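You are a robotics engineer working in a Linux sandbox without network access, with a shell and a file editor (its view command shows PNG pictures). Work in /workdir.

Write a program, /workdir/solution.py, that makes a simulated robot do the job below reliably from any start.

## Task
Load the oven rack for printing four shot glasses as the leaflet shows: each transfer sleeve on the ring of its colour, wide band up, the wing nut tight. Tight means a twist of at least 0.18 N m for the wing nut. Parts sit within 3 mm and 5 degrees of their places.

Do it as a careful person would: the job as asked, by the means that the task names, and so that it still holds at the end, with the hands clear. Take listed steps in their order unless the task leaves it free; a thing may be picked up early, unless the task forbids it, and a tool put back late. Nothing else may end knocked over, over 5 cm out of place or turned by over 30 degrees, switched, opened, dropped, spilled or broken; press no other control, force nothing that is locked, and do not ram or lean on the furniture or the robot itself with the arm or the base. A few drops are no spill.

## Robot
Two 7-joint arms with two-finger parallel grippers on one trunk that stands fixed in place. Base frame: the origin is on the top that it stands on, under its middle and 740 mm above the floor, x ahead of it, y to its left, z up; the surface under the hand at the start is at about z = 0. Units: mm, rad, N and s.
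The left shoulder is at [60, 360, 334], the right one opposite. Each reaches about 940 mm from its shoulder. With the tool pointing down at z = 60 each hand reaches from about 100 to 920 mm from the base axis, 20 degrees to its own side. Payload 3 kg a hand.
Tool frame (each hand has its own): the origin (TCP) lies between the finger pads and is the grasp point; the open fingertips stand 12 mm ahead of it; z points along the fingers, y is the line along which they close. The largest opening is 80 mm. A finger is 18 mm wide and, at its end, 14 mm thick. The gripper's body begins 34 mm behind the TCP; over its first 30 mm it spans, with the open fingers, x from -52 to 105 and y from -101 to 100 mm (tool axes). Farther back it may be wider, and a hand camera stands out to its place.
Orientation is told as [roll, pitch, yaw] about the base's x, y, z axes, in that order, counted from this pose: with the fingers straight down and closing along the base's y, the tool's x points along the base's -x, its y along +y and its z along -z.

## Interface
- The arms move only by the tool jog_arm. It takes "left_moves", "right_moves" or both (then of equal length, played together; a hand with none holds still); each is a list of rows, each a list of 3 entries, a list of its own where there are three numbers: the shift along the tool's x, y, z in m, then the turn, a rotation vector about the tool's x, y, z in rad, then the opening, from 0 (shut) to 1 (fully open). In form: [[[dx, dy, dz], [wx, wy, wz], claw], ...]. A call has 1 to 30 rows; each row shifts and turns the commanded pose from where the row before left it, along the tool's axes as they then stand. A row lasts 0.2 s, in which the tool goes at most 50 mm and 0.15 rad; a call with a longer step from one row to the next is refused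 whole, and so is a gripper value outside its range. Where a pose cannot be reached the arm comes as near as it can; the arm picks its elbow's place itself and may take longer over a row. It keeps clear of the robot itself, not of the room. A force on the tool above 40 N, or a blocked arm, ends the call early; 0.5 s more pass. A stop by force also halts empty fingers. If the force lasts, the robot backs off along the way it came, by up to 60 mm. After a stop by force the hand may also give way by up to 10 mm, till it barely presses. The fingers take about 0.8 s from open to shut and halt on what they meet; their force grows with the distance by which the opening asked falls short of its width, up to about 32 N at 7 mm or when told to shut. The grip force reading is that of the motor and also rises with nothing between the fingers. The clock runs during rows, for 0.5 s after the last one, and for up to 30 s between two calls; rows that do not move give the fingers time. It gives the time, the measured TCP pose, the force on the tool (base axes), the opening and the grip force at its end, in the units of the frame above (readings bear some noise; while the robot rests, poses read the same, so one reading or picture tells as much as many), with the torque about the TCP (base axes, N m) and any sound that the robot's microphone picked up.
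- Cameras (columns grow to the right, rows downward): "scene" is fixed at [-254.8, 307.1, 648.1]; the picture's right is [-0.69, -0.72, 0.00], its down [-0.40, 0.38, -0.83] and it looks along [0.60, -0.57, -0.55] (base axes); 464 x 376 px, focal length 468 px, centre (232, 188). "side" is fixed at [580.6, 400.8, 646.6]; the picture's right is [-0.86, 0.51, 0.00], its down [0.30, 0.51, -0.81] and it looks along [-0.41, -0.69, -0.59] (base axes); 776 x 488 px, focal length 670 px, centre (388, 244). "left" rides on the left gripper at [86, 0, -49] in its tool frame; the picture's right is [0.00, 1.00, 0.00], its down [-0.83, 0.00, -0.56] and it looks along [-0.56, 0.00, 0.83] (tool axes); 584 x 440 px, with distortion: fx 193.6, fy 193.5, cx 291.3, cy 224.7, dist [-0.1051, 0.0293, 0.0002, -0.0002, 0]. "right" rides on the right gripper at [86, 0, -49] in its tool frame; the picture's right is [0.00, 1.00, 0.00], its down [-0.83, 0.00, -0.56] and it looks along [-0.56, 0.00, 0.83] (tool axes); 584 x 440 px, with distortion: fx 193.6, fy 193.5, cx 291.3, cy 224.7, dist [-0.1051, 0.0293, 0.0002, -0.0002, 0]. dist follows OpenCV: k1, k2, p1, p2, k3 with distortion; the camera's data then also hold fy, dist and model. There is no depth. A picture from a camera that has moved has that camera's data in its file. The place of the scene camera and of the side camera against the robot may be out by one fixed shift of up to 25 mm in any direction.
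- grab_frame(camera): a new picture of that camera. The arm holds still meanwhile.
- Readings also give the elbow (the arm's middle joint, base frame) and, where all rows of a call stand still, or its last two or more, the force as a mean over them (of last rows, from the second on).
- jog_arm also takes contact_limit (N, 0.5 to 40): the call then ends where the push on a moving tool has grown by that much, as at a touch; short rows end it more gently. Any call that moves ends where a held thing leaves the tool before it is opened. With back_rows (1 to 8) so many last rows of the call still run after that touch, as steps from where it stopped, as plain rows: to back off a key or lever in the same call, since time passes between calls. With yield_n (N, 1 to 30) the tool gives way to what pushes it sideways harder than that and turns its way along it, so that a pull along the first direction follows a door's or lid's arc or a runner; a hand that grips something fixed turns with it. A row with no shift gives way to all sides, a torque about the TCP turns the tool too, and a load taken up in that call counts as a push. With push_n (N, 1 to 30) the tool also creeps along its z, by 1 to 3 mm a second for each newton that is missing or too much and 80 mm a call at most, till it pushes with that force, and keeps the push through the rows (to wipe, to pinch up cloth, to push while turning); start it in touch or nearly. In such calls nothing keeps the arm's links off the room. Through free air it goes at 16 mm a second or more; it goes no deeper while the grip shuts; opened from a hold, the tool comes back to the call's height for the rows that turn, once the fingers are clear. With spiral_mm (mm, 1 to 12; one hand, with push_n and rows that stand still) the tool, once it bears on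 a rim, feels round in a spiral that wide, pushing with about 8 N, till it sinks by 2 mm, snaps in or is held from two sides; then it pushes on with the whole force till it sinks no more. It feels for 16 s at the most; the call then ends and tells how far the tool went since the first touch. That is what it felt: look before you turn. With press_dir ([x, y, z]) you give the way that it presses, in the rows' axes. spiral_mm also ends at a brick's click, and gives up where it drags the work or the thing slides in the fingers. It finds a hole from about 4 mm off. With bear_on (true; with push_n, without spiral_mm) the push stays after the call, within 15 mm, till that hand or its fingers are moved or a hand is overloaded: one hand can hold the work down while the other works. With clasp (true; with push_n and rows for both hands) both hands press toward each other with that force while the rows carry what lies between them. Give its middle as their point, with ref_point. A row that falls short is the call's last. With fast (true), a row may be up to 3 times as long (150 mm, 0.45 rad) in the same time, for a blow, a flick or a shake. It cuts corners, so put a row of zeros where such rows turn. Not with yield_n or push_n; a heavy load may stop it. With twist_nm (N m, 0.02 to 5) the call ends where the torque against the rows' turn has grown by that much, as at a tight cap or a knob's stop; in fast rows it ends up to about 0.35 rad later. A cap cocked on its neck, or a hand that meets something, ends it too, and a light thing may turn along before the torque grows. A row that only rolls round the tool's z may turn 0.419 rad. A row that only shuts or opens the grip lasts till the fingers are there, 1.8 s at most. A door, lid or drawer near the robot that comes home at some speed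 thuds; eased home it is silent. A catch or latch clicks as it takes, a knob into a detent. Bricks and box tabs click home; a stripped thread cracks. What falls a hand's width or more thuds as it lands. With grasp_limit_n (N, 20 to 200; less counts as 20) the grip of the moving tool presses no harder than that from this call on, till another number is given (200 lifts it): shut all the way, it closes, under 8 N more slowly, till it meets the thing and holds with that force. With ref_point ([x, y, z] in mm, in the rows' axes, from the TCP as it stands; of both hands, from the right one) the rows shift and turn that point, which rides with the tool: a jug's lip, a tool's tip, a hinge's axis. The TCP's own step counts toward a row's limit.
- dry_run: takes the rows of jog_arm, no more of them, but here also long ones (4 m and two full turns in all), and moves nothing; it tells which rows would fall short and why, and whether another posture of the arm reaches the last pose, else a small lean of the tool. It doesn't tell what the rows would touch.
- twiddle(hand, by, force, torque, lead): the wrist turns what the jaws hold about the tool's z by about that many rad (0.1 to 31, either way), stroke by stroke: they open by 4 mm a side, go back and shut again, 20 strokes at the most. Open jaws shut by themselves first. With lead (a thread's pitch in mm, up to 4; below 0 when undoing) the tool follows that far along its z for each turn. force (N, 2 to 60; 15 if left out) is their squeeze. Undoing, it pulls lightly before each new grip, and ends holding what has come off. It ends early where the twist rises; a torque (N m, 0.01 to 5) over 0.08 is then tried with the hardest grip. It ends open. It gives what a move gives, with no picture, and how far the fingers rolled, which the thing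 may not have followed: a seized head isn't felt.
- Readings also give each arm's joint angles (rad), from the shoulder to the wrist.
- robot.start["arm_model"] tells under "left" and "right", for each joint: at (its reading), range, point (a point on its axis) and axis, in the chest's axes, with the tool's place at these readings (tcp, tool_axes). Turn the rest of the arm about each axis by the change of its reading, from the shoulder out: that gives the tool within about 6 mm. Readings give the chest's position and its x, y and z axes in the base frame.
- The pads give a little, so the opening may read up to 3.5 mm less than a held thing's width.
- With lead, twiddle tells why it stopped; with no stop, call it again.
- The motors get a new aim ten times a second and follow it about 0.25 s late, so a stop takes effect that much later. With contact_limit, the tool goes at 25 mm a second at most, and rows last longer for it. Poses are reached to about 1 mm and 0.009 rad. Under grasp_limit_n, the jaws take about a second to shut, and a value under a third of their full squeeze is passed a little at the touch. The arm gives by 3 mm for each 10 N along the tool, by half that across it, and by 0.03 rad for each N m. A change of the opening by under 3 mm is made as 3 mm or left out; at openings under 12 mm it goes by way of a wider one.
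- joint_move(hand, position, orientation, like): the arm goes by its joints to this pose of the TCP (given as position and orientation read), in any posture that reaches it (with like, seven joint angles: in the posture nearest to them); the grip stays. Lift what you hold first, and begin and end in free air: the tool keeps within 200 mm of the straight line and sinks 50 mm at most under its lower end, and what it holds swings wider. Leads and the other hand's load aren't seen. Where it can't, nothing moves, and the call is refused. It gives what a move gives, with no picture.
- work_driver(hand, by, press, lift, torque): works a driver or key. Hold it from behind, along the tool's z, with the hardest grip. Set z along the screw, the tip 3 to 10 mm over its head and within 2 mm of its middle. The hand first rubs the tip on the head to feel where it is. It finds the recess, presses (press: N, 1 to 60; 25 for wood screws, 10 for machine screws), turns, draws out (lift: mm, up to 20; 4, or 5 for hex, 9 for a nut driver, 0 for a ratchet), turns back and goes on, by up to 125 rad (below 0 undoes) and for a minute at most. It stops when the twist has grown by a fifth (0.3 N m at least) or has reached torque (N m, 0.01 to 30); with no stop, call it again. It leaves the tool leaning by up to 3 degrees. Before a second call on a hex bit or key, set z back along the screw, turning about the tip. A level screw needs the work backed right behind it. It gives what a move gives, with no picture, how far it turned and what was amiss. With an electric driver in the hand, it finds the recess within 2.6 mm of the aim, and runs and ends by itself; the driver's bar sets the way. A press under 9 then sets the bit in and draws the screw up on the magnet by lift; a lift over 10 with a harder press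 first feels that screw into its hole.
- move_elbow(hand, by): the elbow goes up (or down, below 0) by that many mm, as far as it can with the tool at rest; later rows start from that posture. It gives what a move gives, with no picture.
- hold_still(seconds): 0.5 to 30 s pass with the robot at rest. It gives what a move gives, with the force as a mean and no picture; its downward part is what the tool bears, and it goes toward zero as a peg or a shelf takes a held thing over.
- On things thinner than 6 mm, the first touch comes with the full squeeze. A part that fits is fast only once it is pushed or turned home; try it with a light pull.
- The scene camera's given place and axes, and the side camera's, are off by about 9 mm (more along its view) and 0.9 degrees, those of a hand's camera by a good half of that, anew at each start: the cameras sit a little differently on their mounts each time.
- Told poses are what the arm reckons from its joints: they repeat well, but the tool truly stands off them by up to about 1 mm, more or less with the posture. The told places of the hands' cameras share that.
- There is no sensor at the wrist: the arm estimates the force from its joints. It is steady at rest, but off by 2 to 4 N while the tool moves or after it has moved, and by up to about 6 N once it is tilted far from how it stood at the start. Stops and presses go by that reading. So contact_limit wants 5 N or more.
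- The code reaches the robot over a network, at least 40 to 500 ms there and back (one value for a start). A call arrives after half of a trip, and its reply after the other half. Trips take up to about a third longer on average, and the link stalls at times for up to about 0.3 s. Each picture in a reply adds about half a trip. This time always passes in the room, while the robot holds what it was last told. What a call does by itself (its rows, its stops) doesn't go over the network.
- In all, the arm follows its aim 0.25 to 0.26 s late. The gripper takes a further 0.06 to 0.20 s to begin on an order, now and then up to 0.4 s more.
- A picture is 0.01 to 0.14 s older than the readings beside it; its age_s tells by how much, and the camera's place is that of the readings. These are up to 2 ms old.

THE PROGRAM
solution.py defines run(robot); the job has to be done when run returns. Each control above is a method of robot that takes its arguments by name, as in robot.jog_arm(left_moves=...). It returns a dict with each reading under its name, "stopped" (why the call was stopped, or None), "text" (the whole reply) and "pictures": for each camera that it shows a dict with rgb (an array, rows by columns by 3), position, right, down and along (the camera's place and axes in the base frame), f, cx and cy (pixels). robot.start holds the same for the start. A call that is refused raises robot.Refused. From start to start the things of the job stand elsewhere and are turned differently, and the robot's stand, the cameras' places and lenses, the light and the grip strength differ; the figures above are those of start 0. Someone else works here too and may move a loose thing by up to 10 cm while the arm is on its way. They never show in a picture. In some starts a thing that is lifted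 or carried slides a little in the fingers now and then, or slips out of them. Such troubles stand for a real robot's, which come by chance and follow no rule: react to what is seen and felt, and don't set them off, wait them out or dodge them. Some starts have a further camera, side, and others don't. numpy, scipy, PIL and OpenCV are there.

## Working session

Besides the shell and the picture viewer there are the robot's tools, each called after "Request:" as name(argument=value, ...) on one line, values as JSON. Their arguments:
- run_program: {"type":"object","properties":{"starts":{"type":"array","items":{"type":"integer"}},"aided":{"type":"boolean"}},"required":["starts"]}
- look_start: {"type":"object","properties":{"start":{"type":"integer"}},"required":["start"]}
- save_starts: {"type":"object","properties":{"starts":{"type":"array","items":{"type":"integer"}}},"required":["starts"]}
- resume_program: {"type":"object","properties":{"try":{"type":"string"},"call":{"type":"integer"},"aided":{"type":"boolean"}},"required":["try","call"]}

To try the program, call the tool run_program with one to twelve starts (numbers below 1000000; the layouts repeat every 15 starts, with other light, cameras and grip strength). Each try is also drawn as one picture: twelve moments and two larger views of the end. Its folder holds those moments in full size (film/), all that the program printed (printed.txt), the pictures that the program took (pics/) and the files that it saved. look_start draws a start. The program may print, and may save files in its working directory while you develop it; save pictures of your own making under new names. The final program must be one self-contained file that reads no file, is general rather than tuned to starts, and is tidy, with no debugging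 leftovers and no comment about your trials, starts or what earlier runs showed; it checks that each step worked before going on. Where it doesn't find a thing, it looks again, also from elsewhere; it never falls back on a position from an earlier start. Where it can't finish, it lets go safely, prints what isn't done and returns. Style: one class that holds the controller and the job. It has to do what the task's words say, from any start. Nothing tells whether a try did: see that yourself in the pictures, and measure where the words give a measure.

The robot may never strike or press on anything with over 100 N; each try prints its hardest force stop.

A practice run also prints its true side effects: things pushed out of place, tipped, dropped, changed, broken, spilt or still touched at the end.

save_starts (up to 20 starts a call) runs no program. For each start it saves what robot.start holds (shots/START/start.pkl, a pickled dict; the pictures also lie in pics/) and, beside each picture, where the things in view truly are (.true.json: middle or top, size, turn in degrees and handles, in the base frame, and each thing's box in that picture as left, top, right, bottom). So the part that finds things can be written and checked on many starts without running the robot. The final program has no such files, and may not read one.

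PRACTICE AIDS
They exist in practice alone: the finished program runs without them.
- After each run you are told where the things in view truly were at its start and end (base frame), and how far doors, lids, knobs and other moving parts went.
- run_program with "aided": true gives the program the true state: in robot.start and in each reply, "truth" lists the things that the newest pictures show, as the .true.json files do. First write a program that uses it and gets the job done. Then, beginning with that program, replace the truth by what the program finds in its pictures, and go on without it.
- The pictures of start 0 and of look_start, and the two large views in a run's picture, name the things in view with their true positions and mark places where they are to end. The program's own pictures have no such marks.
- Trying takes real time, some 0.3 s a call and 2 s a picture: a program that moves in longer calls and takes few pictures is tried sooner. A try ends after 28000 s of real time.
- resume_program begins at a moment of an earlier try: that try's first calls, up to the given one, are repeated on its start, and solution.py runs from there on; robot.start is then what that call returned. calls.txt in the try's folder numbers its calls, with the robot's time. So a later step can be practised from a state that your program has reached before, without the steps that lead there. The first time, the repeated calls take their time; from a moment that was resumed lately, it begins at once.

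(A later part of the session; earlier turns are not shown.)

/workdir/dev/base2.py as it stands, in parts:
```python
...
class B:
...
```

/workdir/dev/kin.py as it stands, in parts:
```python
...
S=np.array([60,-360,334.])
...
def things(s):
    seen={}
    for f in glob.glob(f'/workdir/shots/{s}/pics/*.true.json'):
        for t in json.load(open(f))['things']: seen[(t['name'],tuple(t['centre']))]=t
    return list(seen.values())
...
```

View /workdir/tmp/m.png

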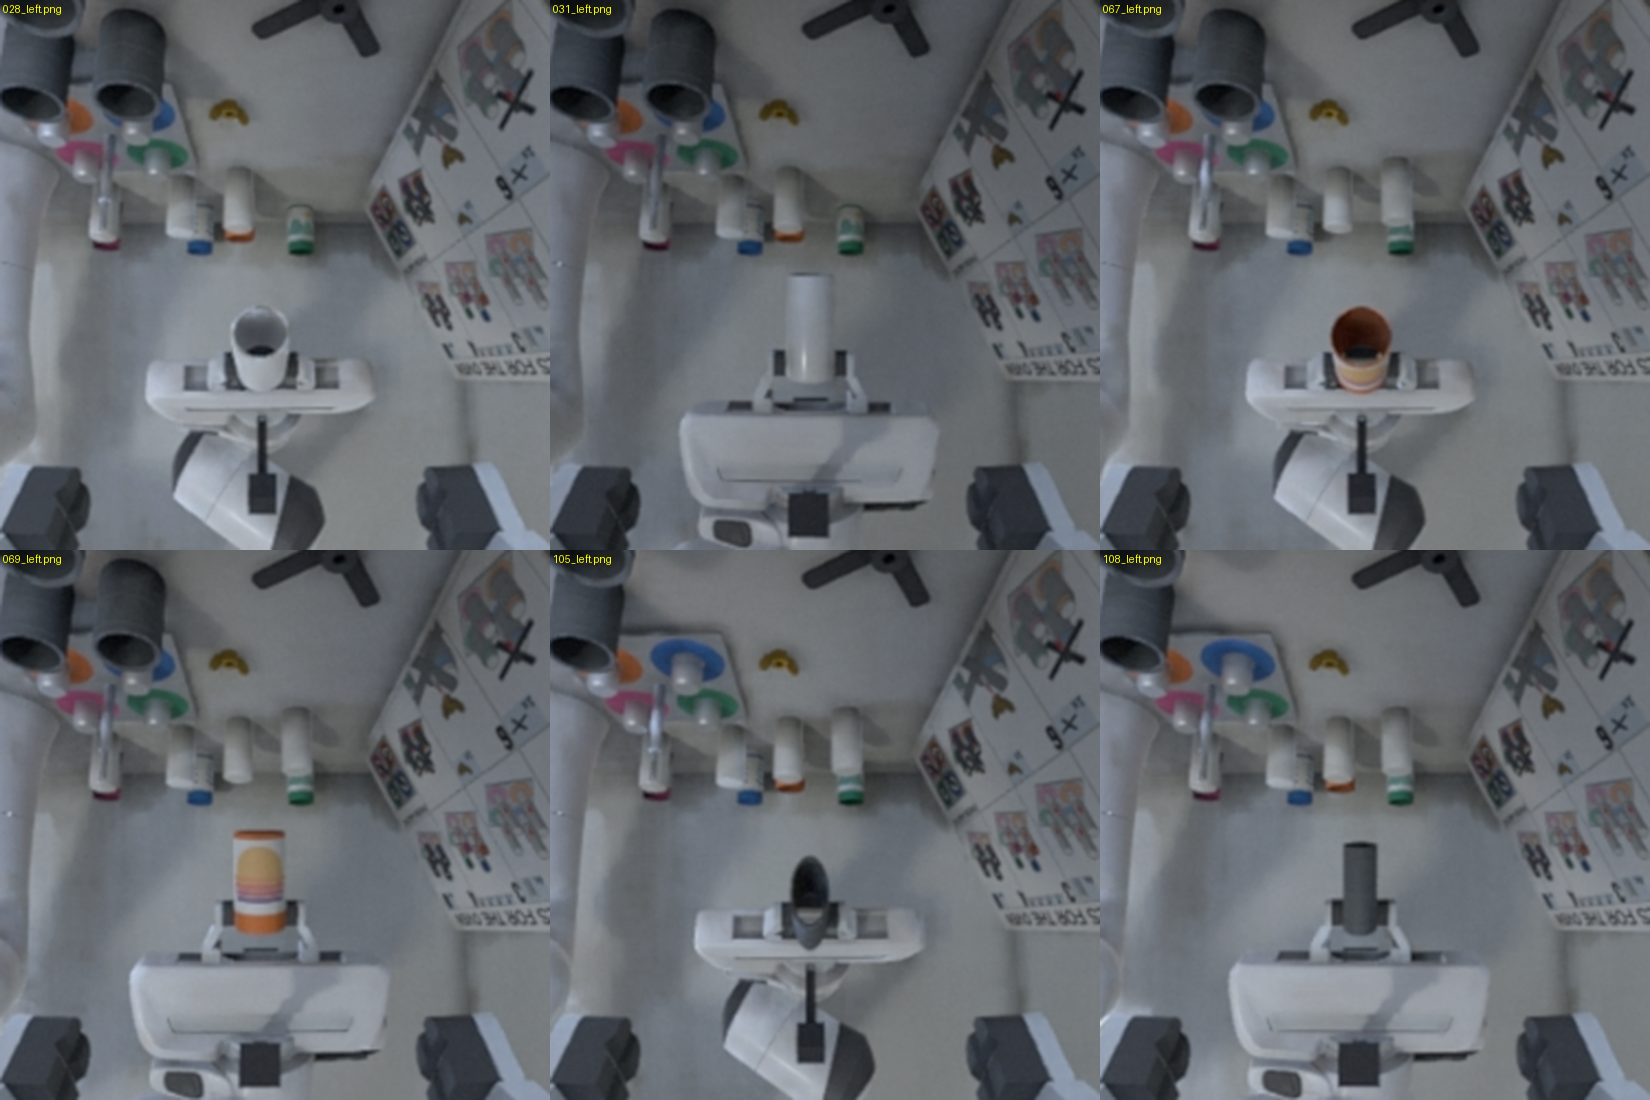

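```bash
cd /workdir; cat > dev/plan0.py <<'E'
import numpy as np, sys
sys.path.insert(0,'/workdir/dev')
from kin import things
LO=np.array([-2.862,-1.728,-2.862,0.105,-2.862,-0.576,-3.648]);HI=np.array([2.862,1.728,2.862,3.037,2.862,3.124,2.077])
DOWN=np.diag([-1.,1.,-1.]); S=np.array([60,-360,334.])
def rot(axis,a):
    a=np.asarray(a,float); m=np.zeros(a.shape+(3,3)); i,j=(axis+1)%3,(axis+2)%3
    m[...,axis,axis]=1; m[...,i,i]=m[...,j,j]=np.cos(a); m[...,j,i]=np.sin(a); m[...,i,j]=-np.sin(a); return m
def app(m,v): return (m@np.asarray(v,float)[...,None])[...,0]
def T(m): return np.swapaxes(m,-1,-2)
def wrap(a): return (a+np.pi)%(2*np.pi)-np.pi
def ik(p,R,q7,wr,sh):
    R6=R@rot(2,-q7); d=p-app(R6,[-88,0,207])-S
    a,b=np.hypot(82.5,316),np.hypot(82.5,384)
    c=((d*d).sum(-1)-a*a-b*b)/(2*a*b)
    q4=np.arccos(np.clip(c,-1,1))+np.arctan2(82.5,316)+np.arctan2(82.5,384)
    d4=app(rot(1,-q4),[82.5,0,316])+[-82.5,0,384]; d6=app(T(R6),d)
    k=d4[...,2]/np.hypot(d6[...,0],d6[...,2])
    q6=wrap(np.arctan2(-d6[...,0],d6[...,2])+wr*np.arccos(np.clip(k,-1,1))-1.3)+1.3
    v=app(rot(1,q6),d6); q5=wrap(np.arctan2(d4[...,1],d4[...,0])-np.arctan2(v[...,1],v[...,0]))
    R3=R6@rot(1,-q6)@rot(2,-q5)@rot(1,-q4)
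    q=np.stack(np.broadcast_arrays(np.arctan2(sh*R3[...,1,2],sh*R3[...,0,2]),sh*np.arccos(np.clip(R3[...,2,2],-1,1)),np.arctan2(sh*R3[...,2,1],-sh*R3[...,2,0]),q4,q5,q6,q7),-1)
    m=np.minimum(q-LO,HI-q).min(-1)
    return q,np.where((abs(c)<1)&(abs(k)<1),m,-1)
def chain(a,b,n): return np.linspace(np.array(a,float),np.array(b,float),n)
LINKS=[np.vstack(v) for v in (
[chain([0,0,-320,72],[0,0,-215,58],4),chain([-80,0,-300,75],[-30,0,-260,62],2)],
[chain([0,0,-190,56],[0,0,-110,56],4),chain([0,-20,-75,56],[0,-72,0,57],4),chain([0,-40,0,56],[0,0,0,56],2)],
[chain([0,0,190,56],[0,0,110,56],3),chain([0,20,75,56],[0,72,0,57],4),[0,40,0,56]],
[[0,0,235,56],chain([30,20,272,56],[82.5,56,316,56],3)],
[chain([0,-56,0,56],[0,-10,0,56],2),chain([-30,-35,30,56],[-82.5,0,85,56],3),[-82.5,0,120,56]],
[chain([0,0,-240,56],[0,20,-195,50],2),chain([0,55,-160,40],[0,88,-60,36],4),chain([0,80,0,50],[0,55,0,50],2)],
[chain([0,0,0,50],[-88,0,0,50],4),chain([-88,0,-52,46],[-88,0,25,46],3)],
[chain([0,0,-140,46],[0,0,-125,46],2),[0,-60,-122,25],chain([0,-72,-85,31],[0,75,-85,31],6),chain([0,-77,-60,25],[0,77,-60,25],7),[-38,0,-54,20],[50,0,-76,12],[90,0,-58,24]])]
FACE=np.vstack([chain([x,-92,-42,8.5],[x,92,-42,8.5],13) for x in (-10,10)]+[chain([-44,-12,-42,9],[-44,12,-42,9],3)])
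def fingers(w): return np.array([[0,s*(w/2+y),z,9] for s in (-1,1) for y,z in ((6,4),(6,-6),(13,-18),(17,-30))])
def frames(q):
    R1=rot(2,q[...,0]);R2=R1@rot(1,q[...,1]);R3=R2@rot(2,q[...,2]); e=S+app(R3,[82.5,0,316])
    R4=R3@rot(1,q[...,3]); w=e+app(R4,[-82.5,0,384]); R5=R4@rot(2,q[...,4]); R6=R5@rot(1,q[...,5]); R7=R6@rot(2,q[...,6]); p=w+app(R6,[-88,0,207])
    s=S+0*e
    return [(R1*0+np.eye(3),s),(R1,s),(R2,s),(R3,s),(R4,e),(R5,w),(R6,w),(R7,p)]
def place(b,R,p): 
    c=b[:,:3]@T(R)+p[...,None,:]
    return np.concatenate([c,np.broadcast_to(b[:,3:],c.shape[:-1]+(1,))],-1)
def gap(A,B):
    d2=(A[...,:3]**2).sum(-1)[...,:,None]+(B[...,:3]**2).sum(-1)[...,None,:]-2*A[...,:3]@T(B[...,:3])
    return (np.sqrt(np.maximum(d2,0))-A[...,:,None,3]-B[...,None,:,3]).min((-1,-2))
def postgap(A,posts):
    h=np.hypot(A[...,None,0]-posts[:,0],A[...,None,1]-posts[:,1])-posts[:,2]; v=A[...,None,2]-posts[:,3]
    return (np.hypot(np.maximum(h,0),np.maximum(v,0))+np.minimum(np.maximum(h,v),0)-A[...,None,3]).min((-1,-2))
def roomgap(A,wall,xl):
    g=np.minimum(A[...,1]-wall,np.maximum((xl-A[...,0])*.85+A[...,2]*.52,A[...,2]-290))
    return (np.minimum(g,A[...,2]+6)-A[...,3]).min(-1)
def armgap(q,wall,xl,posts):
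    F=frames(q); B=[place(b,*f) for b,f in zip(LINKS,F)]
    far=np.concatenate(B[5:],-2)
    return gap(np.concatenate(B[:3],-2),far),np.minimum(roomgap(np.concatenate(B[2:7],-2),wall,xl),postgap(np.concatenate(B[5:7],-2),posts))
def search(xy,zs,posts,wall,xl,w,pitches,yaws=np.arange(-180,180,10),sub=.08):
    """returns dict pitch -> best (score,yaw,q,margin,self,room,hand)"""
    out={}
    H=np.vstack([LINKS[7],FACE,fingers(w)])
    P=np.array([[*xy,z] for z in zs])
    for pi in pitches:
        R=rot(2,np.radians(yaws))@rot(1,np.radians(pi))@DOWN
        A=place(H,R[:,None],P[None]); hg=np.minimum(postgap(A,posts),roomgap(A,wall,xl)).min(1)
        good=np.nonzero(hg>3)[0]
        if not len(good): continue
        q7=np.arange(LO[6]+.05,HI[6],sub)
        Y,Q,W,SH=[a.ravel() for a in np.meshgrid(good,q7,[1,-1],[1,-1],indexing='ij')]
        q,m=ik(P[:,None],R[Y],Q,W,SH); m=m.min(0); ok=(m>.03)&(abs(np.diff(q,axis=0)).max((0,2))<.6)
        if not ok.any(): continue
        q,m,Y=q[:,ok],m[ok],Y[ok]
        sg,rg=armgap(q,wall,xl,posts); sg=sg.min(0); rg=rg.min(0)
        sc=np.minimum.reduce([m/.15,(sg-12)/20,rg/25,hg[Y]/8])
        k=sc.argmax()
        if sc[k]>0: out[pi]=(sc[k],yaws[Y[k]],q[-1,k],m[k],sg[k],rg[k],hg[Y[k]])
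    return out
E
cat > dev/ev0.py <<'E'
from plan0 import *
np.set_printoptions(precision=2,suppress=True,linewidth=200)
PIT=[-50,-40,-30,-20,-10,0,10,20,30,40,50]
for s in map(int,sys.argv[1:]):
    th=things(s); rk=[t for t in th if 'rack' in t['name']][0]; c=np.array(rk['centre'][:2]); a=np.radians(rk['yaw']+90)
    wall=-590 if c[1]>-330 else -690
    pegs={n:c+rot(2,a)[:2,:2]@(43.7*np.array(v)) for n,v in dict(blue=(1,1),green=(1,-1),orange=(-1,1),pink=(-1,-1)).items()}
    print('start',s,c)
    for n,xy in pegs.items():
      for kind,top,entry in (('sleeve',79,161),('wrap',69,151)):
        posts=np.array([[*c,6,118]]+[[*p,26 if kind=='wrap' else 21,85] for k,p in pegs.items() if k!=n]+[[*xy,15,85]])
        r=search(xy,[entry-8+5,(entry+top)/2-8,top-8+(15 if kind=='wrap' else 0)],posts,wall,500,60,PIT,sub=.12)
        print('%-6s %-6s r=%3d'%(n,kind,np.linalg.norm(xy-S[:2])),' '.join('%3d:%.1f(%4d%s)'%(p,r[p][0],r[p][1],'F' if abs(r[p][2][4])>1.6 else 'n') if p in r else ' '*14 for p in PIT))
E
cd dev; time python ev0.py 0 6 1
```

```text
start 0 [ 234. -286.]
blue   sleeve r=247 -50:1.5(-170n) -40:1.5(-160n) -30:1.4(-110n) -20:1.0( 170n) -10:0.5(-130n)                 10:0.7(-100F)  20:1.3(  40n)  30:1.5(  10n)  40:1.5(  20n)  50:1.5(  20n)
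blue   wrap   r=247 -50:1.5(-170n) -40:1.5(-160n) -30:1.4(-110n) -20:1.1(-120n) -10:1.1(  60F)                 10:0.9(-100F)  20:1.3(  40n)  30:1.5(  10n)  40:1.5(  20n)  50:1.5(  20n)
green  sleeve r=219 -50:1.5( 120n) -40:1.5( 160n) -30:1.0( 150n) -20:0.4( 150n) -10:0.5( -50F)                 10:0.6(-110F)  20:0.7(  30n)  30:1.5( -10n)  40:1.5( -50n)  50:1.5( -60n)
green  wrap   r=219 -50:1.5( 120n) -40:1.5( 160n) -30:1.0( 150n) -20:0.4( 150n) -10:0.8( -50F)                 10:0.8(-110F)  20:0.7(  20n)  30:1.5( -10n)  40:1.5( -50n)  50:1.5( -60n)
orange sleeve r=175 -50:1.2( -90n) -40:0.6( -90n) -30:0.4(-110n)                                                                             30:0.5(  60n)  40:0.5(  90n)  50:1.2(  90n)
orange wrap   r=175 -50:1.0( -90n) -40:0.9(-110n) -30:0.4(-110n)                -10:0.2( 150F)                                               30:0.5(  60n)  40:1.0(  50n)  50:1.0(  90n)
pink   sleeve r=133                                                                                                                                                                     
pink   wrap   r=133                                                                                                                                                                     
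start 6 [ 237. -397.]
blue   sleeve r=216 -50:1.5(-160n) -40:1.5(-160n) -30:1.0(-140n) -20:0.5( -70F) -10:0.5( -60F)                 10:0.5( 120F)  20:0.7(   0n)  30:1.4(  10n)  40:1.5(  20n)  50:1.5(  20n)
blue   wrap   r=216 -50:1.5(-160n) -40:1.5(-160n) -30:1.0(-150n) -20:0.6( -70F) -10:0.6( -70F)                 10:0.6( 110F)  20:0.7( 110F)  30:1.4(  10n)  40:1.5(  20n)  50:1.5(  20n)
green  sleeve r=237 -50:1.5(-180n) -40:1.5(-180n) -30:1.3( 160n) -20:0.8(-170n) -10:0.5( -70F)                 10:0.6( 100F)  20:1.0( -30n)  30:1.5( -10n)  40:1.5( -70n)  50:1.5(   0n)
green  wrap   r=237 -50:1.5(-180n) -40:1.5(-180n) -30:1.3( 160n) -20:0.8(-170n) -10:1.0( -60F)                 10:0.7( 100F)  20:1.0( -30n)  30:1.5( -10n)  40:1.5( -70n)  50:1.5(   0n)
orange sleeve r=129                                                                                                                                                                     
orange wrap   r=129                                                                                                                                                                     
pink   sleeve r=161 -50:0.4(  70n) -40:0.5( 140n)                                                                                            30:0.1( -50n)  40:0.6( -40n)  50:0.3(-110n)
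pink   wrap   r=161 -50:0.4(  70n) -40:0.6( 140n)                                                                                            30:0.3( -50n)  40:0.7( -70n)  50:0.4(-110n)
start 1 [ 291. -398.]
blue   sleeve r=277 -50:1.5(-180n) -40:1.5(-180n) -30:1.5(-170n) -20:1.4(-140n) -10:1.0(-150n)   0:0.4(  20n)  10:1.1( -20n)  20:1.5( -20n)  30:1.5(  10n)  40:1.5(   0n)  50:1.5(   0n)
blue   wrap   r=277 -50:1.5(-180n) -40:1.5(-180n) -30:1.5(-170n) -20:1.4(-140n) -10:1.0(-150n)   0:0.4(  80n)  10:1.1( -20n)  20:1.5(   0n)  30:1.5(  10n)  40:1.5(   0n)  50:1.5(   0n)
green  sleeve r=284 -50:1.5( 130n) -40:1.5( 110n) -30:1.5( 100n) -20:1.5(-160n) -10:1.1( 130n)   0:0.5(-170n)  10:1.3( -30n)  20:1.5( -70n)  30:1.5( -80n)  40:1.5( -70n)  50:1.5( -50n)
green  wrap   r=284 -50:1.5( 130n) -40:1.5( 110n) -30:1.5( 100n) -20:1.5(-160n) -10:1.1( 130n)   0:0.6(   0n)  10:1.3( -30n)  20:1.5( -70n)  30:1.5( -80n)  40:1.5( -70n)  50:1.5( -50n)
orange sleeve r=190                -40:0.5(-140n) -30:0.2(-130n)                -10:0.1(  90F)                 10:0.4(-170F)  20:0.2( 100F)                 40:0.5(  40n)               
orange wrap   r=190                -40:0.8(-130n)                -20:0.1( -80F) -10:0.3( 100F)                 10:0.4(  90F)  20:0.3( 100F)  30:0.2(  50n)  40:0.8(  50n)               
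pink   sleeve r=200 -50:0.5(  70n) -40:0.7(  90n) -30:0.6( 110n) -20:0.2(  60F) -10:0.3(-100F)                 10:0.3(  80F)  20:0.1(-130F)  30:0.8( -60n)  40:0.7( -90n)  50:0.6(-110n)
pink   wrap   r=200 -50:0.5(  70n) -40:1.0( 100n) -30:0.6( 110n) -20:0.3(  60F) -10:0.4(-100F)                 10:0.4( 150F)  20:0.4(  80F)  30:0.8( -60n)  40:1.0( -80n)  50:0.5(-110n)
real	0m2.893s
user	0m2.862s
sys	0m0.188s
```

```bash
cd /workdir/dev; cat > plan1.py <<'E'
from plan0 import *
def body(q,side):
    B=[place(b,*f) for b,f in zip(LINKS,frames(q))]
    return [b*[1,side,1,1] for b in B]
PARK={1:np.array([0,-.8,0,1.9,0,2.6,0]),-1:np.array([0,-.8,0,1.9,0,2.6,0])}
def search(side,xy,zs,posts,wall,xl,w,pitches,yaws=np.arange(-180,180,10),sub=.08,dq=0):
    out={}; M=np.diag([1,side,1.])
    other=np.concatenate(body(PARK[-side],-side),0)
    H=np.vstack([LINKS[7],FACE,fingers(w)])*[1,side,1,1]
    P=np.array([[*xy,z] for z in zs])
    for pi in pitches:
        R=rot(2,np.radians(yaws))@rot(1,np.radians(pi))@DOWN
        A=place(H,R[:,None],P[None]); hg=np.minimum(postgap(A,posts),roomgap(A,wall,xl)).min(1)
        good=np.nonzero(hg>3)[0]
        if not len(good): continue
        q7=np.arange(LO[6]+.05,HI[6],sub)
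        Y,Q,W,SH=[a.ravel() for a in np.meshgrid(good,q7,[1,-1],[1,-1],indexing='ij')]
        q,m=ik((P@M)[:,None],M@R[Y]@M,Q,W,SH); m=m.min(0); ok=(m>.03)&(abs(np.diff(q,axis=0)).max((0,2))<.8)
        if not ok.any(): continue
        q,m,Y=q[:,ok],m[ok],Y[ok]
        B=body(q,side)
        sg=np.minimum(gap(np.concatenate(B[:3],-2),np.concatenate(B[5:],-2)),gap(np.concatenate(B[3:],-2),other)).min(0)
        rg=np.minimum(roomgap(np.concatenate(B[2:7],-2),wall,xl),postgap(np.concatenate(B[5:7],-2),posts)).min(0)
        sc=np.minimum.reduce([m/.15,(sg-12)/20,rg/25,hg[Y]/8])
        k=sc.argmax()
        if sc[k]>0: out[pi]=(sc[k],yaws[Y[k]],q[-1,k],m[k],sg[k],rg[k],hg[Y[k]])
    return out
E
cat > ev1.py <<'E'
from plan1 import *
np.set_printoptions(precision=2,suppress=True,linewidth=200)
PIT=[-40,-30,-20,-10,0,10,20,30,40]
for s in map(int,sys.argv[1:]):
    th=things(s); rk=[t for t in th if 'rack' in t['name']][0]; c=np.array(rk['centre'][:2]); a=np.radians(rk['yaw']+90)
    wall=-590 if c[1]>-330 else -690
    pegs={n:c+rot(2,a)[:2,:2]@(43.7*np.array(v)) for n,v in dict(blue=(1,1),green=(1,-1),orange=(-1,1),pink=(-1,-1)).items()}
    print('start',s,c)
    for n,xy in pegs.items():
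      for kind,top,entry in (('sleeve',79,161),):
        posts=np.array([[*c,6,118]]+[[*p,26 if kind=='wrap' else 21,85] for k,p in pegs.items() if k!=n]+[[*xy,15,85]])
        r=search(-1,xy,[entry-8+5,(entry+top)/2-8,top-8+(15 if kind=='wrap' else 0)],posts,wall,500,60,PIT,sub=.12)
        print('%-6s %-6s r=%3d'%(n,kind,np.linalg.norm(xy-S[:2])),' '.join('%3d:%.1f(%4d%s)'%(p,r[p][0],r[p][1],'F' if abs(r[p][2][4])>1.6 else 'n') if p in r else ' '*14 for p in PIT))
E
time python ev1.py 0 6 1 3 4 5
```

```text
start 0 [ 234. -286.]
blue   sleeve r=247 -40:1.5(-160n) -30:1.5(-170n) -20:1.5(-180n) -10:1.5(-170n)   0:1.5(  20n)  10:1.5(  10n)  20:1.5( -20n)  30:1.5(  10n)  40:1.5(  20n)
green  sleeve r=219 -40:1.5( 170n) -30:1.5( 170n) -20:1.5(-180n) -10:1.5(-170n)   0:1.5( -10n)  10:1.5( -10n)  20:1.5( -70n)  30:1.5( -10n)  40:1.5( -10n)
orange sleeve r=175 -40:1.5( -70F) -30:1.5( -80n) -20:1.5(-110n) -10:1.5(-100n)   0:1.0(-180n)  10:1.4(  80n)  20:1.5(  90n)  30:1.5( 100n)  40:1.5( 110F)
pink   sleeve r=133                -30:0.2( 130n)                -10:0.9(-150n)                                               30:0.1( -50n)               
start 6 [ 237. -397.]
blue   sleeve r=216 -40:1.5(-160n) -30:1.5(-170n) -20:1.5(-180n) -10:1.5(-170n)   0:1.5( -90n)  10:1.5( -10n)  20:1.5(   0n)  30:1.5(  10n)  40:1.5(  20n)
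green  sleeve r=237 -40:0.6(-130F) -30:1.1(-140n)                -10:0.5( -70n)                 10:0.9( 100n)  20:0.5( 110n)  30:1.1(  40n)  40:0.6(  50n)
orange sleeve r=129 -40:0.6(-130n) -30:0.4(-120n)                                                                             30:0.4(  60n)  40:0.6(  50n)
pink   sleeve r=161                                                                                                                                       
start 1 [ 291. -398.]
blue   sleeve r=277 -40:1.5(-160n) -30:1.5(-170n) -20:1.5(-180n) -10:1.5( 170n)   0:1.5(-100n)  10:1.5( -10n)  20:1.5(   0n)  30:1.5(  10n)  40:1.5(  20n)
green  sleeve r=284                                                                                            20:0.5( 100n)                              
orange sleeve r=190 -40:1.4( -90n) -30:1.2( -90n) -20:1.5(-110n) -10:1.4(-110n)   0:1.1( 160n)  10:1.4(  70n)  20:1.5(  70n)  30:1.2(  90n)  40:1.4(  90n)
pink   sleeve r=200                                              -10:0.0(-120n)                 10:0.0(  70n)  20:0.4(  70n)                              
start 3 [ 261. -397.]
blue   sleeve r=244 -40:1.5(-160n) -30:1.5(-170n) -20:1.5(-180n) -10:1.5(-170n)   0:1.5(  10n)  10:1.5( -10n)  20:1.5( -20n)  30:1.5(  10n)  40:1.5(  20n)
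green  sleeve r=257 -40:0.4(-140F)                               -10:0.5( -70n)                 10:0.6( 100n)                                40:0.4(  40n)
orange sleeve r=157 -40:0.4(-130n) -30:1.1(-120n) -20:0.8(-120n) -10:0.4(-180n)                 10:0.2(  70n)  20:0.8(  60n)  30:1.1(  60n)  40:0.4(  50n)
pink   sleeve r=176                                                                                                                                       
start 4 [ 269. -400.]
blue   sleeve r=254 -40:1.5(-160n) -30:1.5(-100n) -20:1.5(-180n) -10:1.5(-100n)   0:1.5(  10n)  10:1.5(  80n)  20:1.5(   0n)  30:1.5(  80n)  40:1.5(  20n)
green  sleeve r=265                                                                                                                                       
orange sleeve r=166 -40:0.4(-100n) -30:1.1(-120n) -20:1.1(-120n) -10:0.7( 150n)   0:0.1( 110n)  10:0.6(  70n)  20:1.1(  60n)  30:1.1(  60n)  40:0.4(  80n)
pink   sleeve r=183                                                                                                                                       
start 5 [ 245. -390.]
blue   sleeve r=231 -40:1.5(-180n) -30:1.5(-160n) -20:1.5(-180n) -10:1.5(-180n)   0:1.5(  10n)  10:1.5(   0n)  20:1.5( -20n)  30:1.5(  20n)  40:1.5(   0n)
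green  sleeve r=238 -40:0.5(-140n)                               -10:0.9( -70n)                 10:1.0(  90n)  20:0.4( 100n)                 40:0.5(  40n)
orange sleeve r=144 -40:0.4(-130n) -30:1.1(-120n) -20:0.9(-120n) -10:0.4( 160n)                                20:0.9(  60n)  30:1.1(  60n)  40:0.4(  50n)
pink   sleeve r=156                                                                                                                                       
real	0m5.458s
user	0m5.066s
sys	0m0.571s
```

```bash
cd /workdir/dev; python - <<'E'
from kin import *
import numpy as np
for s in range(15):
    th=things(s)
    def g(k): return ' '.join('(%d,%d)'%tuple(t['centre'][:2]) for t in th if k in t['name'])
    rk=[t for t in th if 'rack' in t['name']]
    print(s,'R',g('rack'),rk[0]['yaw'] if rk else '','G',g('shot glass'),'| S',g('flower'),g('wave'),g('sunrise'),g('mountain'),'| W',g('wrap'),'| C',g('cross'),'N',g('nut'))
E
```

```text
0 R (234,-286) -90.0 G (179,-428) (292,-414) (446,-367) (371,-392) | S (160,-494) (302,-522) (370,-455) (464,-524) | W (223,-147) (106,-93) (299,-148) (275,-54) | C (456,-108) N (369,-242)
1 R (291,-398) -94.0 G (159,-516) (236,-532) (436,-427) (454,-502) | S  (303,-536) (362,-618) (437,-595) | W (179,-243) (209,-144) (299,-257) (289,-176) | C (426,-220) N (439,-345)
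2 R (239,-287) -90.0 G (177,-419) (381,-329) (460,-367) (371,-405) | S (218,-494) (315,-494) (303,-422) (429,-486) | W (237,-137) (101,-93) (314,-138) (235,-46) | C (431,-116) N (445,-304)
3 R (261,-397) -90.0 G (131,-512) (383,-430) (466,-409) (450,-477) | S (209,-601) (277,-615) (359,-591) (452,-551) | W (229,-237) (117,-171) (317,-263) (287,-151) | C (435,-229) N (451,-331)
4 R (269,-400) -92.0 G (128,-497) (286,-529) (407,-419) (423,-515) | S (182,-627) (347,-531) (359,-607) (449,-632) | W (179,-263) (157,-143) (277,-240) (268,-150) | C (422,-206) N (445,-322)
5 R (245,-390) -93.0 G (290,-532) (403,-463) (377,-529) | S  (279,-599) (363,-638) (448,-568) | W (220,-243) (169,-147) (313,-253) (298,-154) | C (425,-210) N (459,-346)
6 R (237,-397) -85.0 G (224,-534) (294,-531) (403,-406) (394,-498) | S  (260,-609) (365,-624) (450,-617) | W (176,-252) (234,-159) (266,-240) (305,-165) | C (414,-226) N (445,-345)
7 R (255,-291) -81.0 G (211,-423) (290,-426) (441,-341) (509,-333) | S (181,-501) (265,-536) (434,-406) (371,-494) | W (104,-204) (118,-63) (346,-138) (250,-89) | C (461,-130) N (424,-261)
8 R (238,-386) -93.0 G (198,-528) (395,-438) (475,-437) (421,-504) | S  (330,-629) (295,-527) (501,-580) | W (226,-246) (157,-185) (306,-248) (259,-149) | C (437,-218) N (412,-336)
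9 R (247,-384) -92.0 G (227,-507) (299,-519) (404,-435) (429,-518) | S (182,-594) (265,-606) (362,-554) (407,-626) | W (226,-247) (222,-173) (302,-238) (311,-141) | C (413,-201) N (377,-328)
10 R (257,-394) -92.0 G (206,-523) (291,-518) (419,-455) (431,-514) | S (149,-621) (278,-574) (365,-625) (454,-584) | W (221,-237) (134,-159) (291,-247) (306,-158) | C (429,-227) N (468,-380)
11 R (293,-384) -89.0 G (130,-490) (248,-513) (341,-525) (430,-510) | S  (291,-603) (366,-599) (443,-622) | W (150,-267) (234,-191) (305,-248) (322,-174) | C (424,-225) N (443,-449)
12 R (259,-403) -93.0 G (229,-533) (292,-534) (443,-446) (367,-528) | S  (288,-595) (364,-609) (457,-539) | W (218,-250) (134,-160) (321,-257) (280,-151) | C (429,-213) N (429,-312)
13 R (269,-391) -89.0 G (229,-532) (290,-526) (439,-470) (420,-526) | S  (259,-604) (362,-598) (443,-629) | W (219,-258) (161,-162) (298,-252) (293,-146) | C (419,-216) N (427,-393)
14 R (255,-380) -87.0 G (161,-513) (280,-516) (358,-534) (446,-501) | S (162,-581) (247,-594) (366,-614) (434,-626) | W (223,-245) (200,-149) (305,-245) (303,-154) | C (419,-244) N (420,-429)
```

```bash
cd /workdir; grep -E "^move|^grip" runs/005_start0/printed.txt | cut -c1-260 | head -40; head -20 runs/005_start0/calls.txt | cut -c1-200
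```

```text
move [500 150 380] (0.5s) t 1.9 left [500.0, 150.2, 380.0] [0.0, 0.0, 0.0] q [0.405, -0.213, 0.037, 2.183, 0.009, 1.171, 0.438] F [2.0, -1.1, 0.4] T [0.09, 0.11, 0.05] w 79.9 0.0 stop None []
move [400  40 300] (0.9s) t 5.5 left [399.6, 40.1, 300.5] [0.005, -0.802, -1.576] q [1.237, -0.394, -0.569, 2.662, 0.983, 0.489, -1.738] F [1.3, -2.7, -0.2] T [0.16, -0.04, -0.12] w 79.9 0.0 stop None []
move [ 446 -367  200] (0.6s) t 7.3 right [445.6, -366.6, 200.6] [-0.003, 0.003, -0.604] q [-0.339, -0.276, 0.342, 2.742, 0.147, 0.672, 0.48] F [1.5, 0.2, 0.2] T [-0.01, 0.05, 0.11] w 79.9 0.1 stop None []
move [ 446 -367  110] (0.3s) t 8.4 right [446.0, -367.5, 109.9] [0.005, -0.004, -0.594] q [-0.38, 0.017, 0.358, 2.775, -0.014, 0.346, 0.583] F [-0.5, -0.4, 0.3] T [0.0, 0.0, 0.04] w 79.9 0.0 stop None []
move [ 446 -367   72] (0.3s) t 9.5 right [445.9, -366.5, 71.9] [-0.005, -0.002, -0.602] q [-0.346, 0.162, 0.281, 2.752, -0.216, 0.239, 0.745] F [0.9, 0.7, 0.6] T [-0.08, 0.09, 0.03] w 79.9 0.1 stop None []
move [ 446 -367   72] (0.2s) t 10.3 right [446.6, -367.5, 71.6] [0.005, 0.005, -0.602] q [-0.368, 0.164, 0.302, 2.752, -0.176, 0.239, 0.705] F [-0.3, 0.1, 0.0] T [-0.12, 0.02, 0.03] w 79.9 0.2 stop None []
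grip t 11.6 right [446.6, -367.5, 71.6] [0.005, 0.005, -0.602] q [-0.367, 0.164, 0.302, 2.752, -0.176, 0.239, 0.705] F [-0.3, 0.2, 0.0] T [-0.13, 0.02, 0.03] w 43.9 0.0 stop None []
grip t 13.9 right [446.6, -367.5, 71.5] [0.005, 0.005, -0.602] q [-0.367, 0.164, 0.302, 2.752, -0.176, 0.239, 0.705] F [-0.3, 0.2, 0.0] T [-0.13, 0.01, 0.02] w 40.0 0.1 stop None []
grip t 16.3 right [446.6, -367.5, 71.5] [0.005, 0.005, -0.602] q [-0.367, 0.164, 0.302, 2.752, -0.176, 0.237, 0.705] F [-0.3, 0.3, 0.0] T [-0.12, 0.0, 0.03] w 37.6 19.4 stop None []
grip t 18.6 right [446.6, -367.5, 71.5] [0.005, 0.005, -0.602] q [-0.367, 0.164, 0.302, 2.752, -0.176, 0.237, 0.705] F [-0.2, 0.2, 0.1] T [-0.13, 0.01, 0.04] w 37.6 26.1 stop None []
grip t 20.9 right [446.6, -367.5, 71.5] [0.005, 0.005, -0.602] q [-0.367, 0.164, 0.302, 2.752, -0.178, 0.237, 0.707] F [-0.1, 0.3, 0.1] T [-0.12, 0.0, 0.02] w 37.4 31.8 stop None []
move [ 446 -367  200] (1.1s) t 24.1 right [445.0, -366.2, 200.3] [0.002, -0.002, -0.597] q [-0.347, -0.281, 0.353, 2.747, 0.157, 0.663, 0.466] F [0.9, 0.0, -1.4] T [0.06, 0.23, 0.1] w 37.4 31.3 stop None []
move [ 400. -200.  260.] (1.8s) t 27.6 right [401.1, -200.0, 259.8] [-0.024, 1.296, -1.597] q [-0.187, -0.222, 0.119, 2.777, 1.375, 1.403, 0.599] F [0.7, 0.5, -1.1] T [-0.42, 0.3, 0.12] w 37.4 32.1 stop None []
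move [ 400. -200.  260.] (1.3s) t 30.1 right [400.1, -200.6, 259.8] [0.009, 0.304, -1.567] q [-0.244, -0.562, 0.6, 2.751, 0.773, 0.929, 1.367] F [-0.5, 0.1, -0.6] T [-0.14, -0.03, 0.12] w 37.4 32.1 stop None []
move [ 446 -367  200] (1.2s) t 32.7 right [446.1, -366.8, 200.6] [-0.007, 0.002, -0.601] q [-0.442, -0.286, 0.454, 2.738, 0.19, 0.677, 0.447] F [1.4, 0.2, 0.2] T [0.05, 0.22, 0.16] w 37.4 31.7 stop None []
move [ 446 -367   73] (0.9s) t 34.7 right [445.7, -365.7, 72.7] [0.0, -0.003, -0.6] q [-0.466, 0.166, 0.387, 2.752, -0.278, 0.239, 0.787] F [0.4, 0.0, -0.6] T [-0.01, 0.18, 0.21] w 37.4 31.6 stop None []
grip t 36.6 right [445.6, -365.8, 72.6] [0.0, -0.003, -0.6] q [-0.466, 0.168, 0.387, 2.752, -0.278, 0.239, 0.787] F [0.8, -0.6, 0.6] T [0.08, 0.24, 0.19] w 79.9 0.0 stop None []
move [ 446 -367  200] (0.4s) t 37.9 right [446.3, -367.8, 200.1] [0.007, 0.0, -0.599] q [-0.503, -0.297, 0.513, 2.742, 0.243, 0.67, 0.401] F [0.5, 0.3, -0.2] T [-0.03, 0.21, 0.14] w 79.9 0.0 stop None []
move [ 370 -455  200] (0.6s) t 40.3 right [369.9, -455.2, 200.4] [0.0, 0.0, -1.568] q [-0.7, -0.517, 0.476, 2.92, 0.349, 0.721, 1.021] F [1.1, 0.3, 0.5] T [-0.08, 0.18, 0.15] w 79.9 0.1 stop None []
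move [ 370 -455  104] (0.3s) t 41.6 right [370.1, -455.3, 104.3] [-0.004, 0.0, -1.569] q [-0.812, -0.119, 0.579, 2.955, 0.22, 0.297, 1.122] F [-0.3, 0.5, 0.5] T [0.0, 0.0, -0.02] w 79.9 0.0 stop None []
move [ 370 -455   66] (0.3s) t 42.7 right [370.3, -454.9, 66.3] [-0.005, -0.002, -1.572] q [-0.885, 0.086, 0.503, 2.93, -0.307, 0.148, 1.492] F [-0.7, 0.2, 0.8] T [-0.11, -0.02, 0.15] w 79.9 0.1 stop None []
move [ 370 -455   66] (0.2s) t 43.4 right [369.8, -454.6, 65.9] [0.009, 0.0, -1.573] q [-0.887, 0.087, 0.497, 2.937, -0.312, 0.126, 1.492] F [-0.3, 0.0, -0.6] T [-0.06, 0.01, 0.14] w 79.9 0.0 stop None []
grip t 44.7 right [369.7, -454.5, 65.8] [0.009, 0.0, -1.573] q [-0.885, 0.089, 0.497, 2.937, -0.312, 0.126, 1.492] F [-0.2, 0.0, -0.5] T [-0.06, 0.03, 0.14] w 48.1 0.1 stop None []
grip t 47.1 right [369.7, -454.5, 65.7] [0.009, 0.0, -1.573] q [-0.885, 0.089, 0.496, 2.937, -0.314, 0.126, 1.494] F [-0.2, -0.1, -0.5] T [-0.06, 0.04, 0.14] w 43.9 0.0 stop None []
grip t 49.4 right [369.7, -454.5, 65.7] [0.009, 0.0, -1.573] q [-0.885, 0.089, 0.496, 2.937, -0.314, 0.124, 1.494] F [-0.2, -0.1, -0.4] T [-0.05, 0.05, 0.14] w 41.8 2.4 stop None []
grip t 51.5 right [369.7, -454.5, 65.8] [0.009, 0.0, -1.573] q [-0.885, 0.089, 0.496, 2.937, -0.314, 0.126, 1.494] F [0.3, -0.4, 0.1] T [-0.06, 0.06, 0.12] w 40.9 13.5 stop None []
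grip t 53.5 right [369.7, -454.5, 65.8] [0.007, 0.0, -1.573] q [-0.885, 0.089, 0.496, 2.937, -0.314, 0.126, 1.494] F [0.1, -0.3, 0.3] T [-0.05, 0.07, 0.13] w 40.5 24.2 stop None []
grip t 55.8 right [369.7, -454.5, 65.8] [0.007, 0.0, -1.573] q [-0.885, 0.089, 0.496, 2.937, -0.314, 0.126, 1.494] F [0.2, -0.2, 0.0] T [-0.04, 0.07, 0.13] w 39.8 29.1 stop None []
grip t 57.7 right [369.7, -454.5, 65.8] [0.007, 0.0, -1.573] q [-0.885, 0.089, 0.496, 2.937, -0.314, 0.126, 1.494] F [0.2, -0.2, 0.1] T [-0.05, 0.06, 0.13] w 39.8 29.3 stop None []
move [ 370 -455  200] (1.0s) t 60.8 right [369.1, -455.2, 200.6] [0.0, 0.002, -1.564] q [-0.761, -0.534, 0.546, 2.916, 0.407, 0.735, 0.976] F [1.0, 0.6, -1.4] T [-0.06, 0.09, -0.07] w 39.8 29.2 stop None []
move [ 400. -200.  260.] (1.5s) t 63.7 right [401.6, -200.5, 259.5] [0.004, 1.297, -1.571] q [-0.342, -0.227, 0.271, 2.775, 1.391, 1.435, 0.585] F [0.1, 1.1, -0.1] T [-0.33, 0.41, -0.02] w 39.8 29.1 stop None []
move [ 400. -200.  260.] (1.3s) t 66.3 right [400.1, -200.1, 260.1] [-0.002, 0.295, -1.567] q [-0.391, -0.614, 0.735, 2.731, 0.845, 1.004, 1.312] F [-0.4, 0.3, 0.4] T [-0.12, 0.03, 0.17] w 39.8 29.6 stop None []
move [ 370 -455  200] (1.0s) t 68.3 right [368.4, -453.9, 197.6] [-0.005, 0.007, -1.572] q [-0.784, -0.531, 0.574, 2.916, 0.429, 0.738, 0.969] F [1.2, -0.1, 0.9] T [0.12, 0.19, 0.12] w 39.8 29.1 stop None []
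move [ 370 -455   67] (1.1s) t 70.4 right [370.8, -455.4, 66.5] [0.002, -0.002, -1.574] q [-1.014, 0.096, 0.606, 2.927, -0.394, 0.145, 1.553] F [0.6, -0.9, 0.1] T [0.0, 0.13, 0.26] w 39.8 29.7 stop None []
grip t 71.6 right [371.0, -455.4, 67.5] [0.002, -0.002, -1.574] q [-1.019, 0.091, 0.616, 2.929, -0.375, 0.147, 1.541] F [-0.6, -0.4, 0.4] T [-0.07, -0.04, 0.3] w 79.7 0.0 stop None []
move [ 370 -455  200] (0.4s) t 73.2 right [369.0, -454.9, 199.2] [0.002, 0.003, -1.564] q [-0.859, -0.562, 0.661, 2.911, 0.504, 0.756, 0.906] F [1.4, 0.2, -0.4] T [0.08, 0.11, 0.09] w 79.7 0.1 stop None []
move [ 299 -148  200] (0.6s) t 75.6 right [300.2, -147.3, 199.3] [-0.007, -0.002, -0.597] q [-0.073, -0.705, 0.935, 2.889, 0.74, 0.88, 0.794] F [0.6, 1.2, 0.3] T [-0.26, 0.04, 0.18] w 79.7 0.0 stop None []
move [ 299 -148   94] (0.4s) t 76.7 right [299.4, -147.8, 95.2] [0.0, 0.0, -0.606] q [-0.457, -0.206, 1.379, 2.93, 0.695, 0.321, 0.855] F [-0.2, 0.2, -0.4] T [-0.05, -0.07, 0.2] w 79.7 0.1 stop None []
move [ 299 -148   56] (0.4s) t 78.4 right [298.9, -148.1, 55.6] [0.003, -0.002, -0.597] q [-1.504, -0.188, 2.457, 2.887, 0.852, 0.155, 0.716] F [-0.1, 1.0, 1.1] T [-0.12, -0.01, 0.12] w 79.7 0.1 stop None []
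move [ 299 -148   56] (0.2s) t 79.2 right [298.7, -148.1, 55.4] [0.003, -0.002, -0.599] q [-1.501, -0.188, 2.454, 2.887, 0.846, 0.157, 0.719] F [-0.1, 0.9, 1.1] T [-0.11, -0.03, 0.11] w 79.7 0.1 stop None []
1 1.9 s jog_arm
2 5.5 s jog_arm
3 7.3 s jog_arm
4 8.4 s jog_arm
5 8.5 s grab_frame
6 9.5 s jog_arm
7 10.3 s jog_arm
8 10.4 s grab_frame
9 11.6 s jog_arm
10 12.6 s hold_still
11 13.9 s jog_arm
12 15.0 s hold_still
13 16.3 s jog_arm
14 17.3 s hold_still
15 18.6 s jog_arm
16 19.7 s hold_still
17 20.9 s jog_arm
18 22.0 s hold_still
19 22.1 s grab_frame
20 24.1 s jog_arm
```

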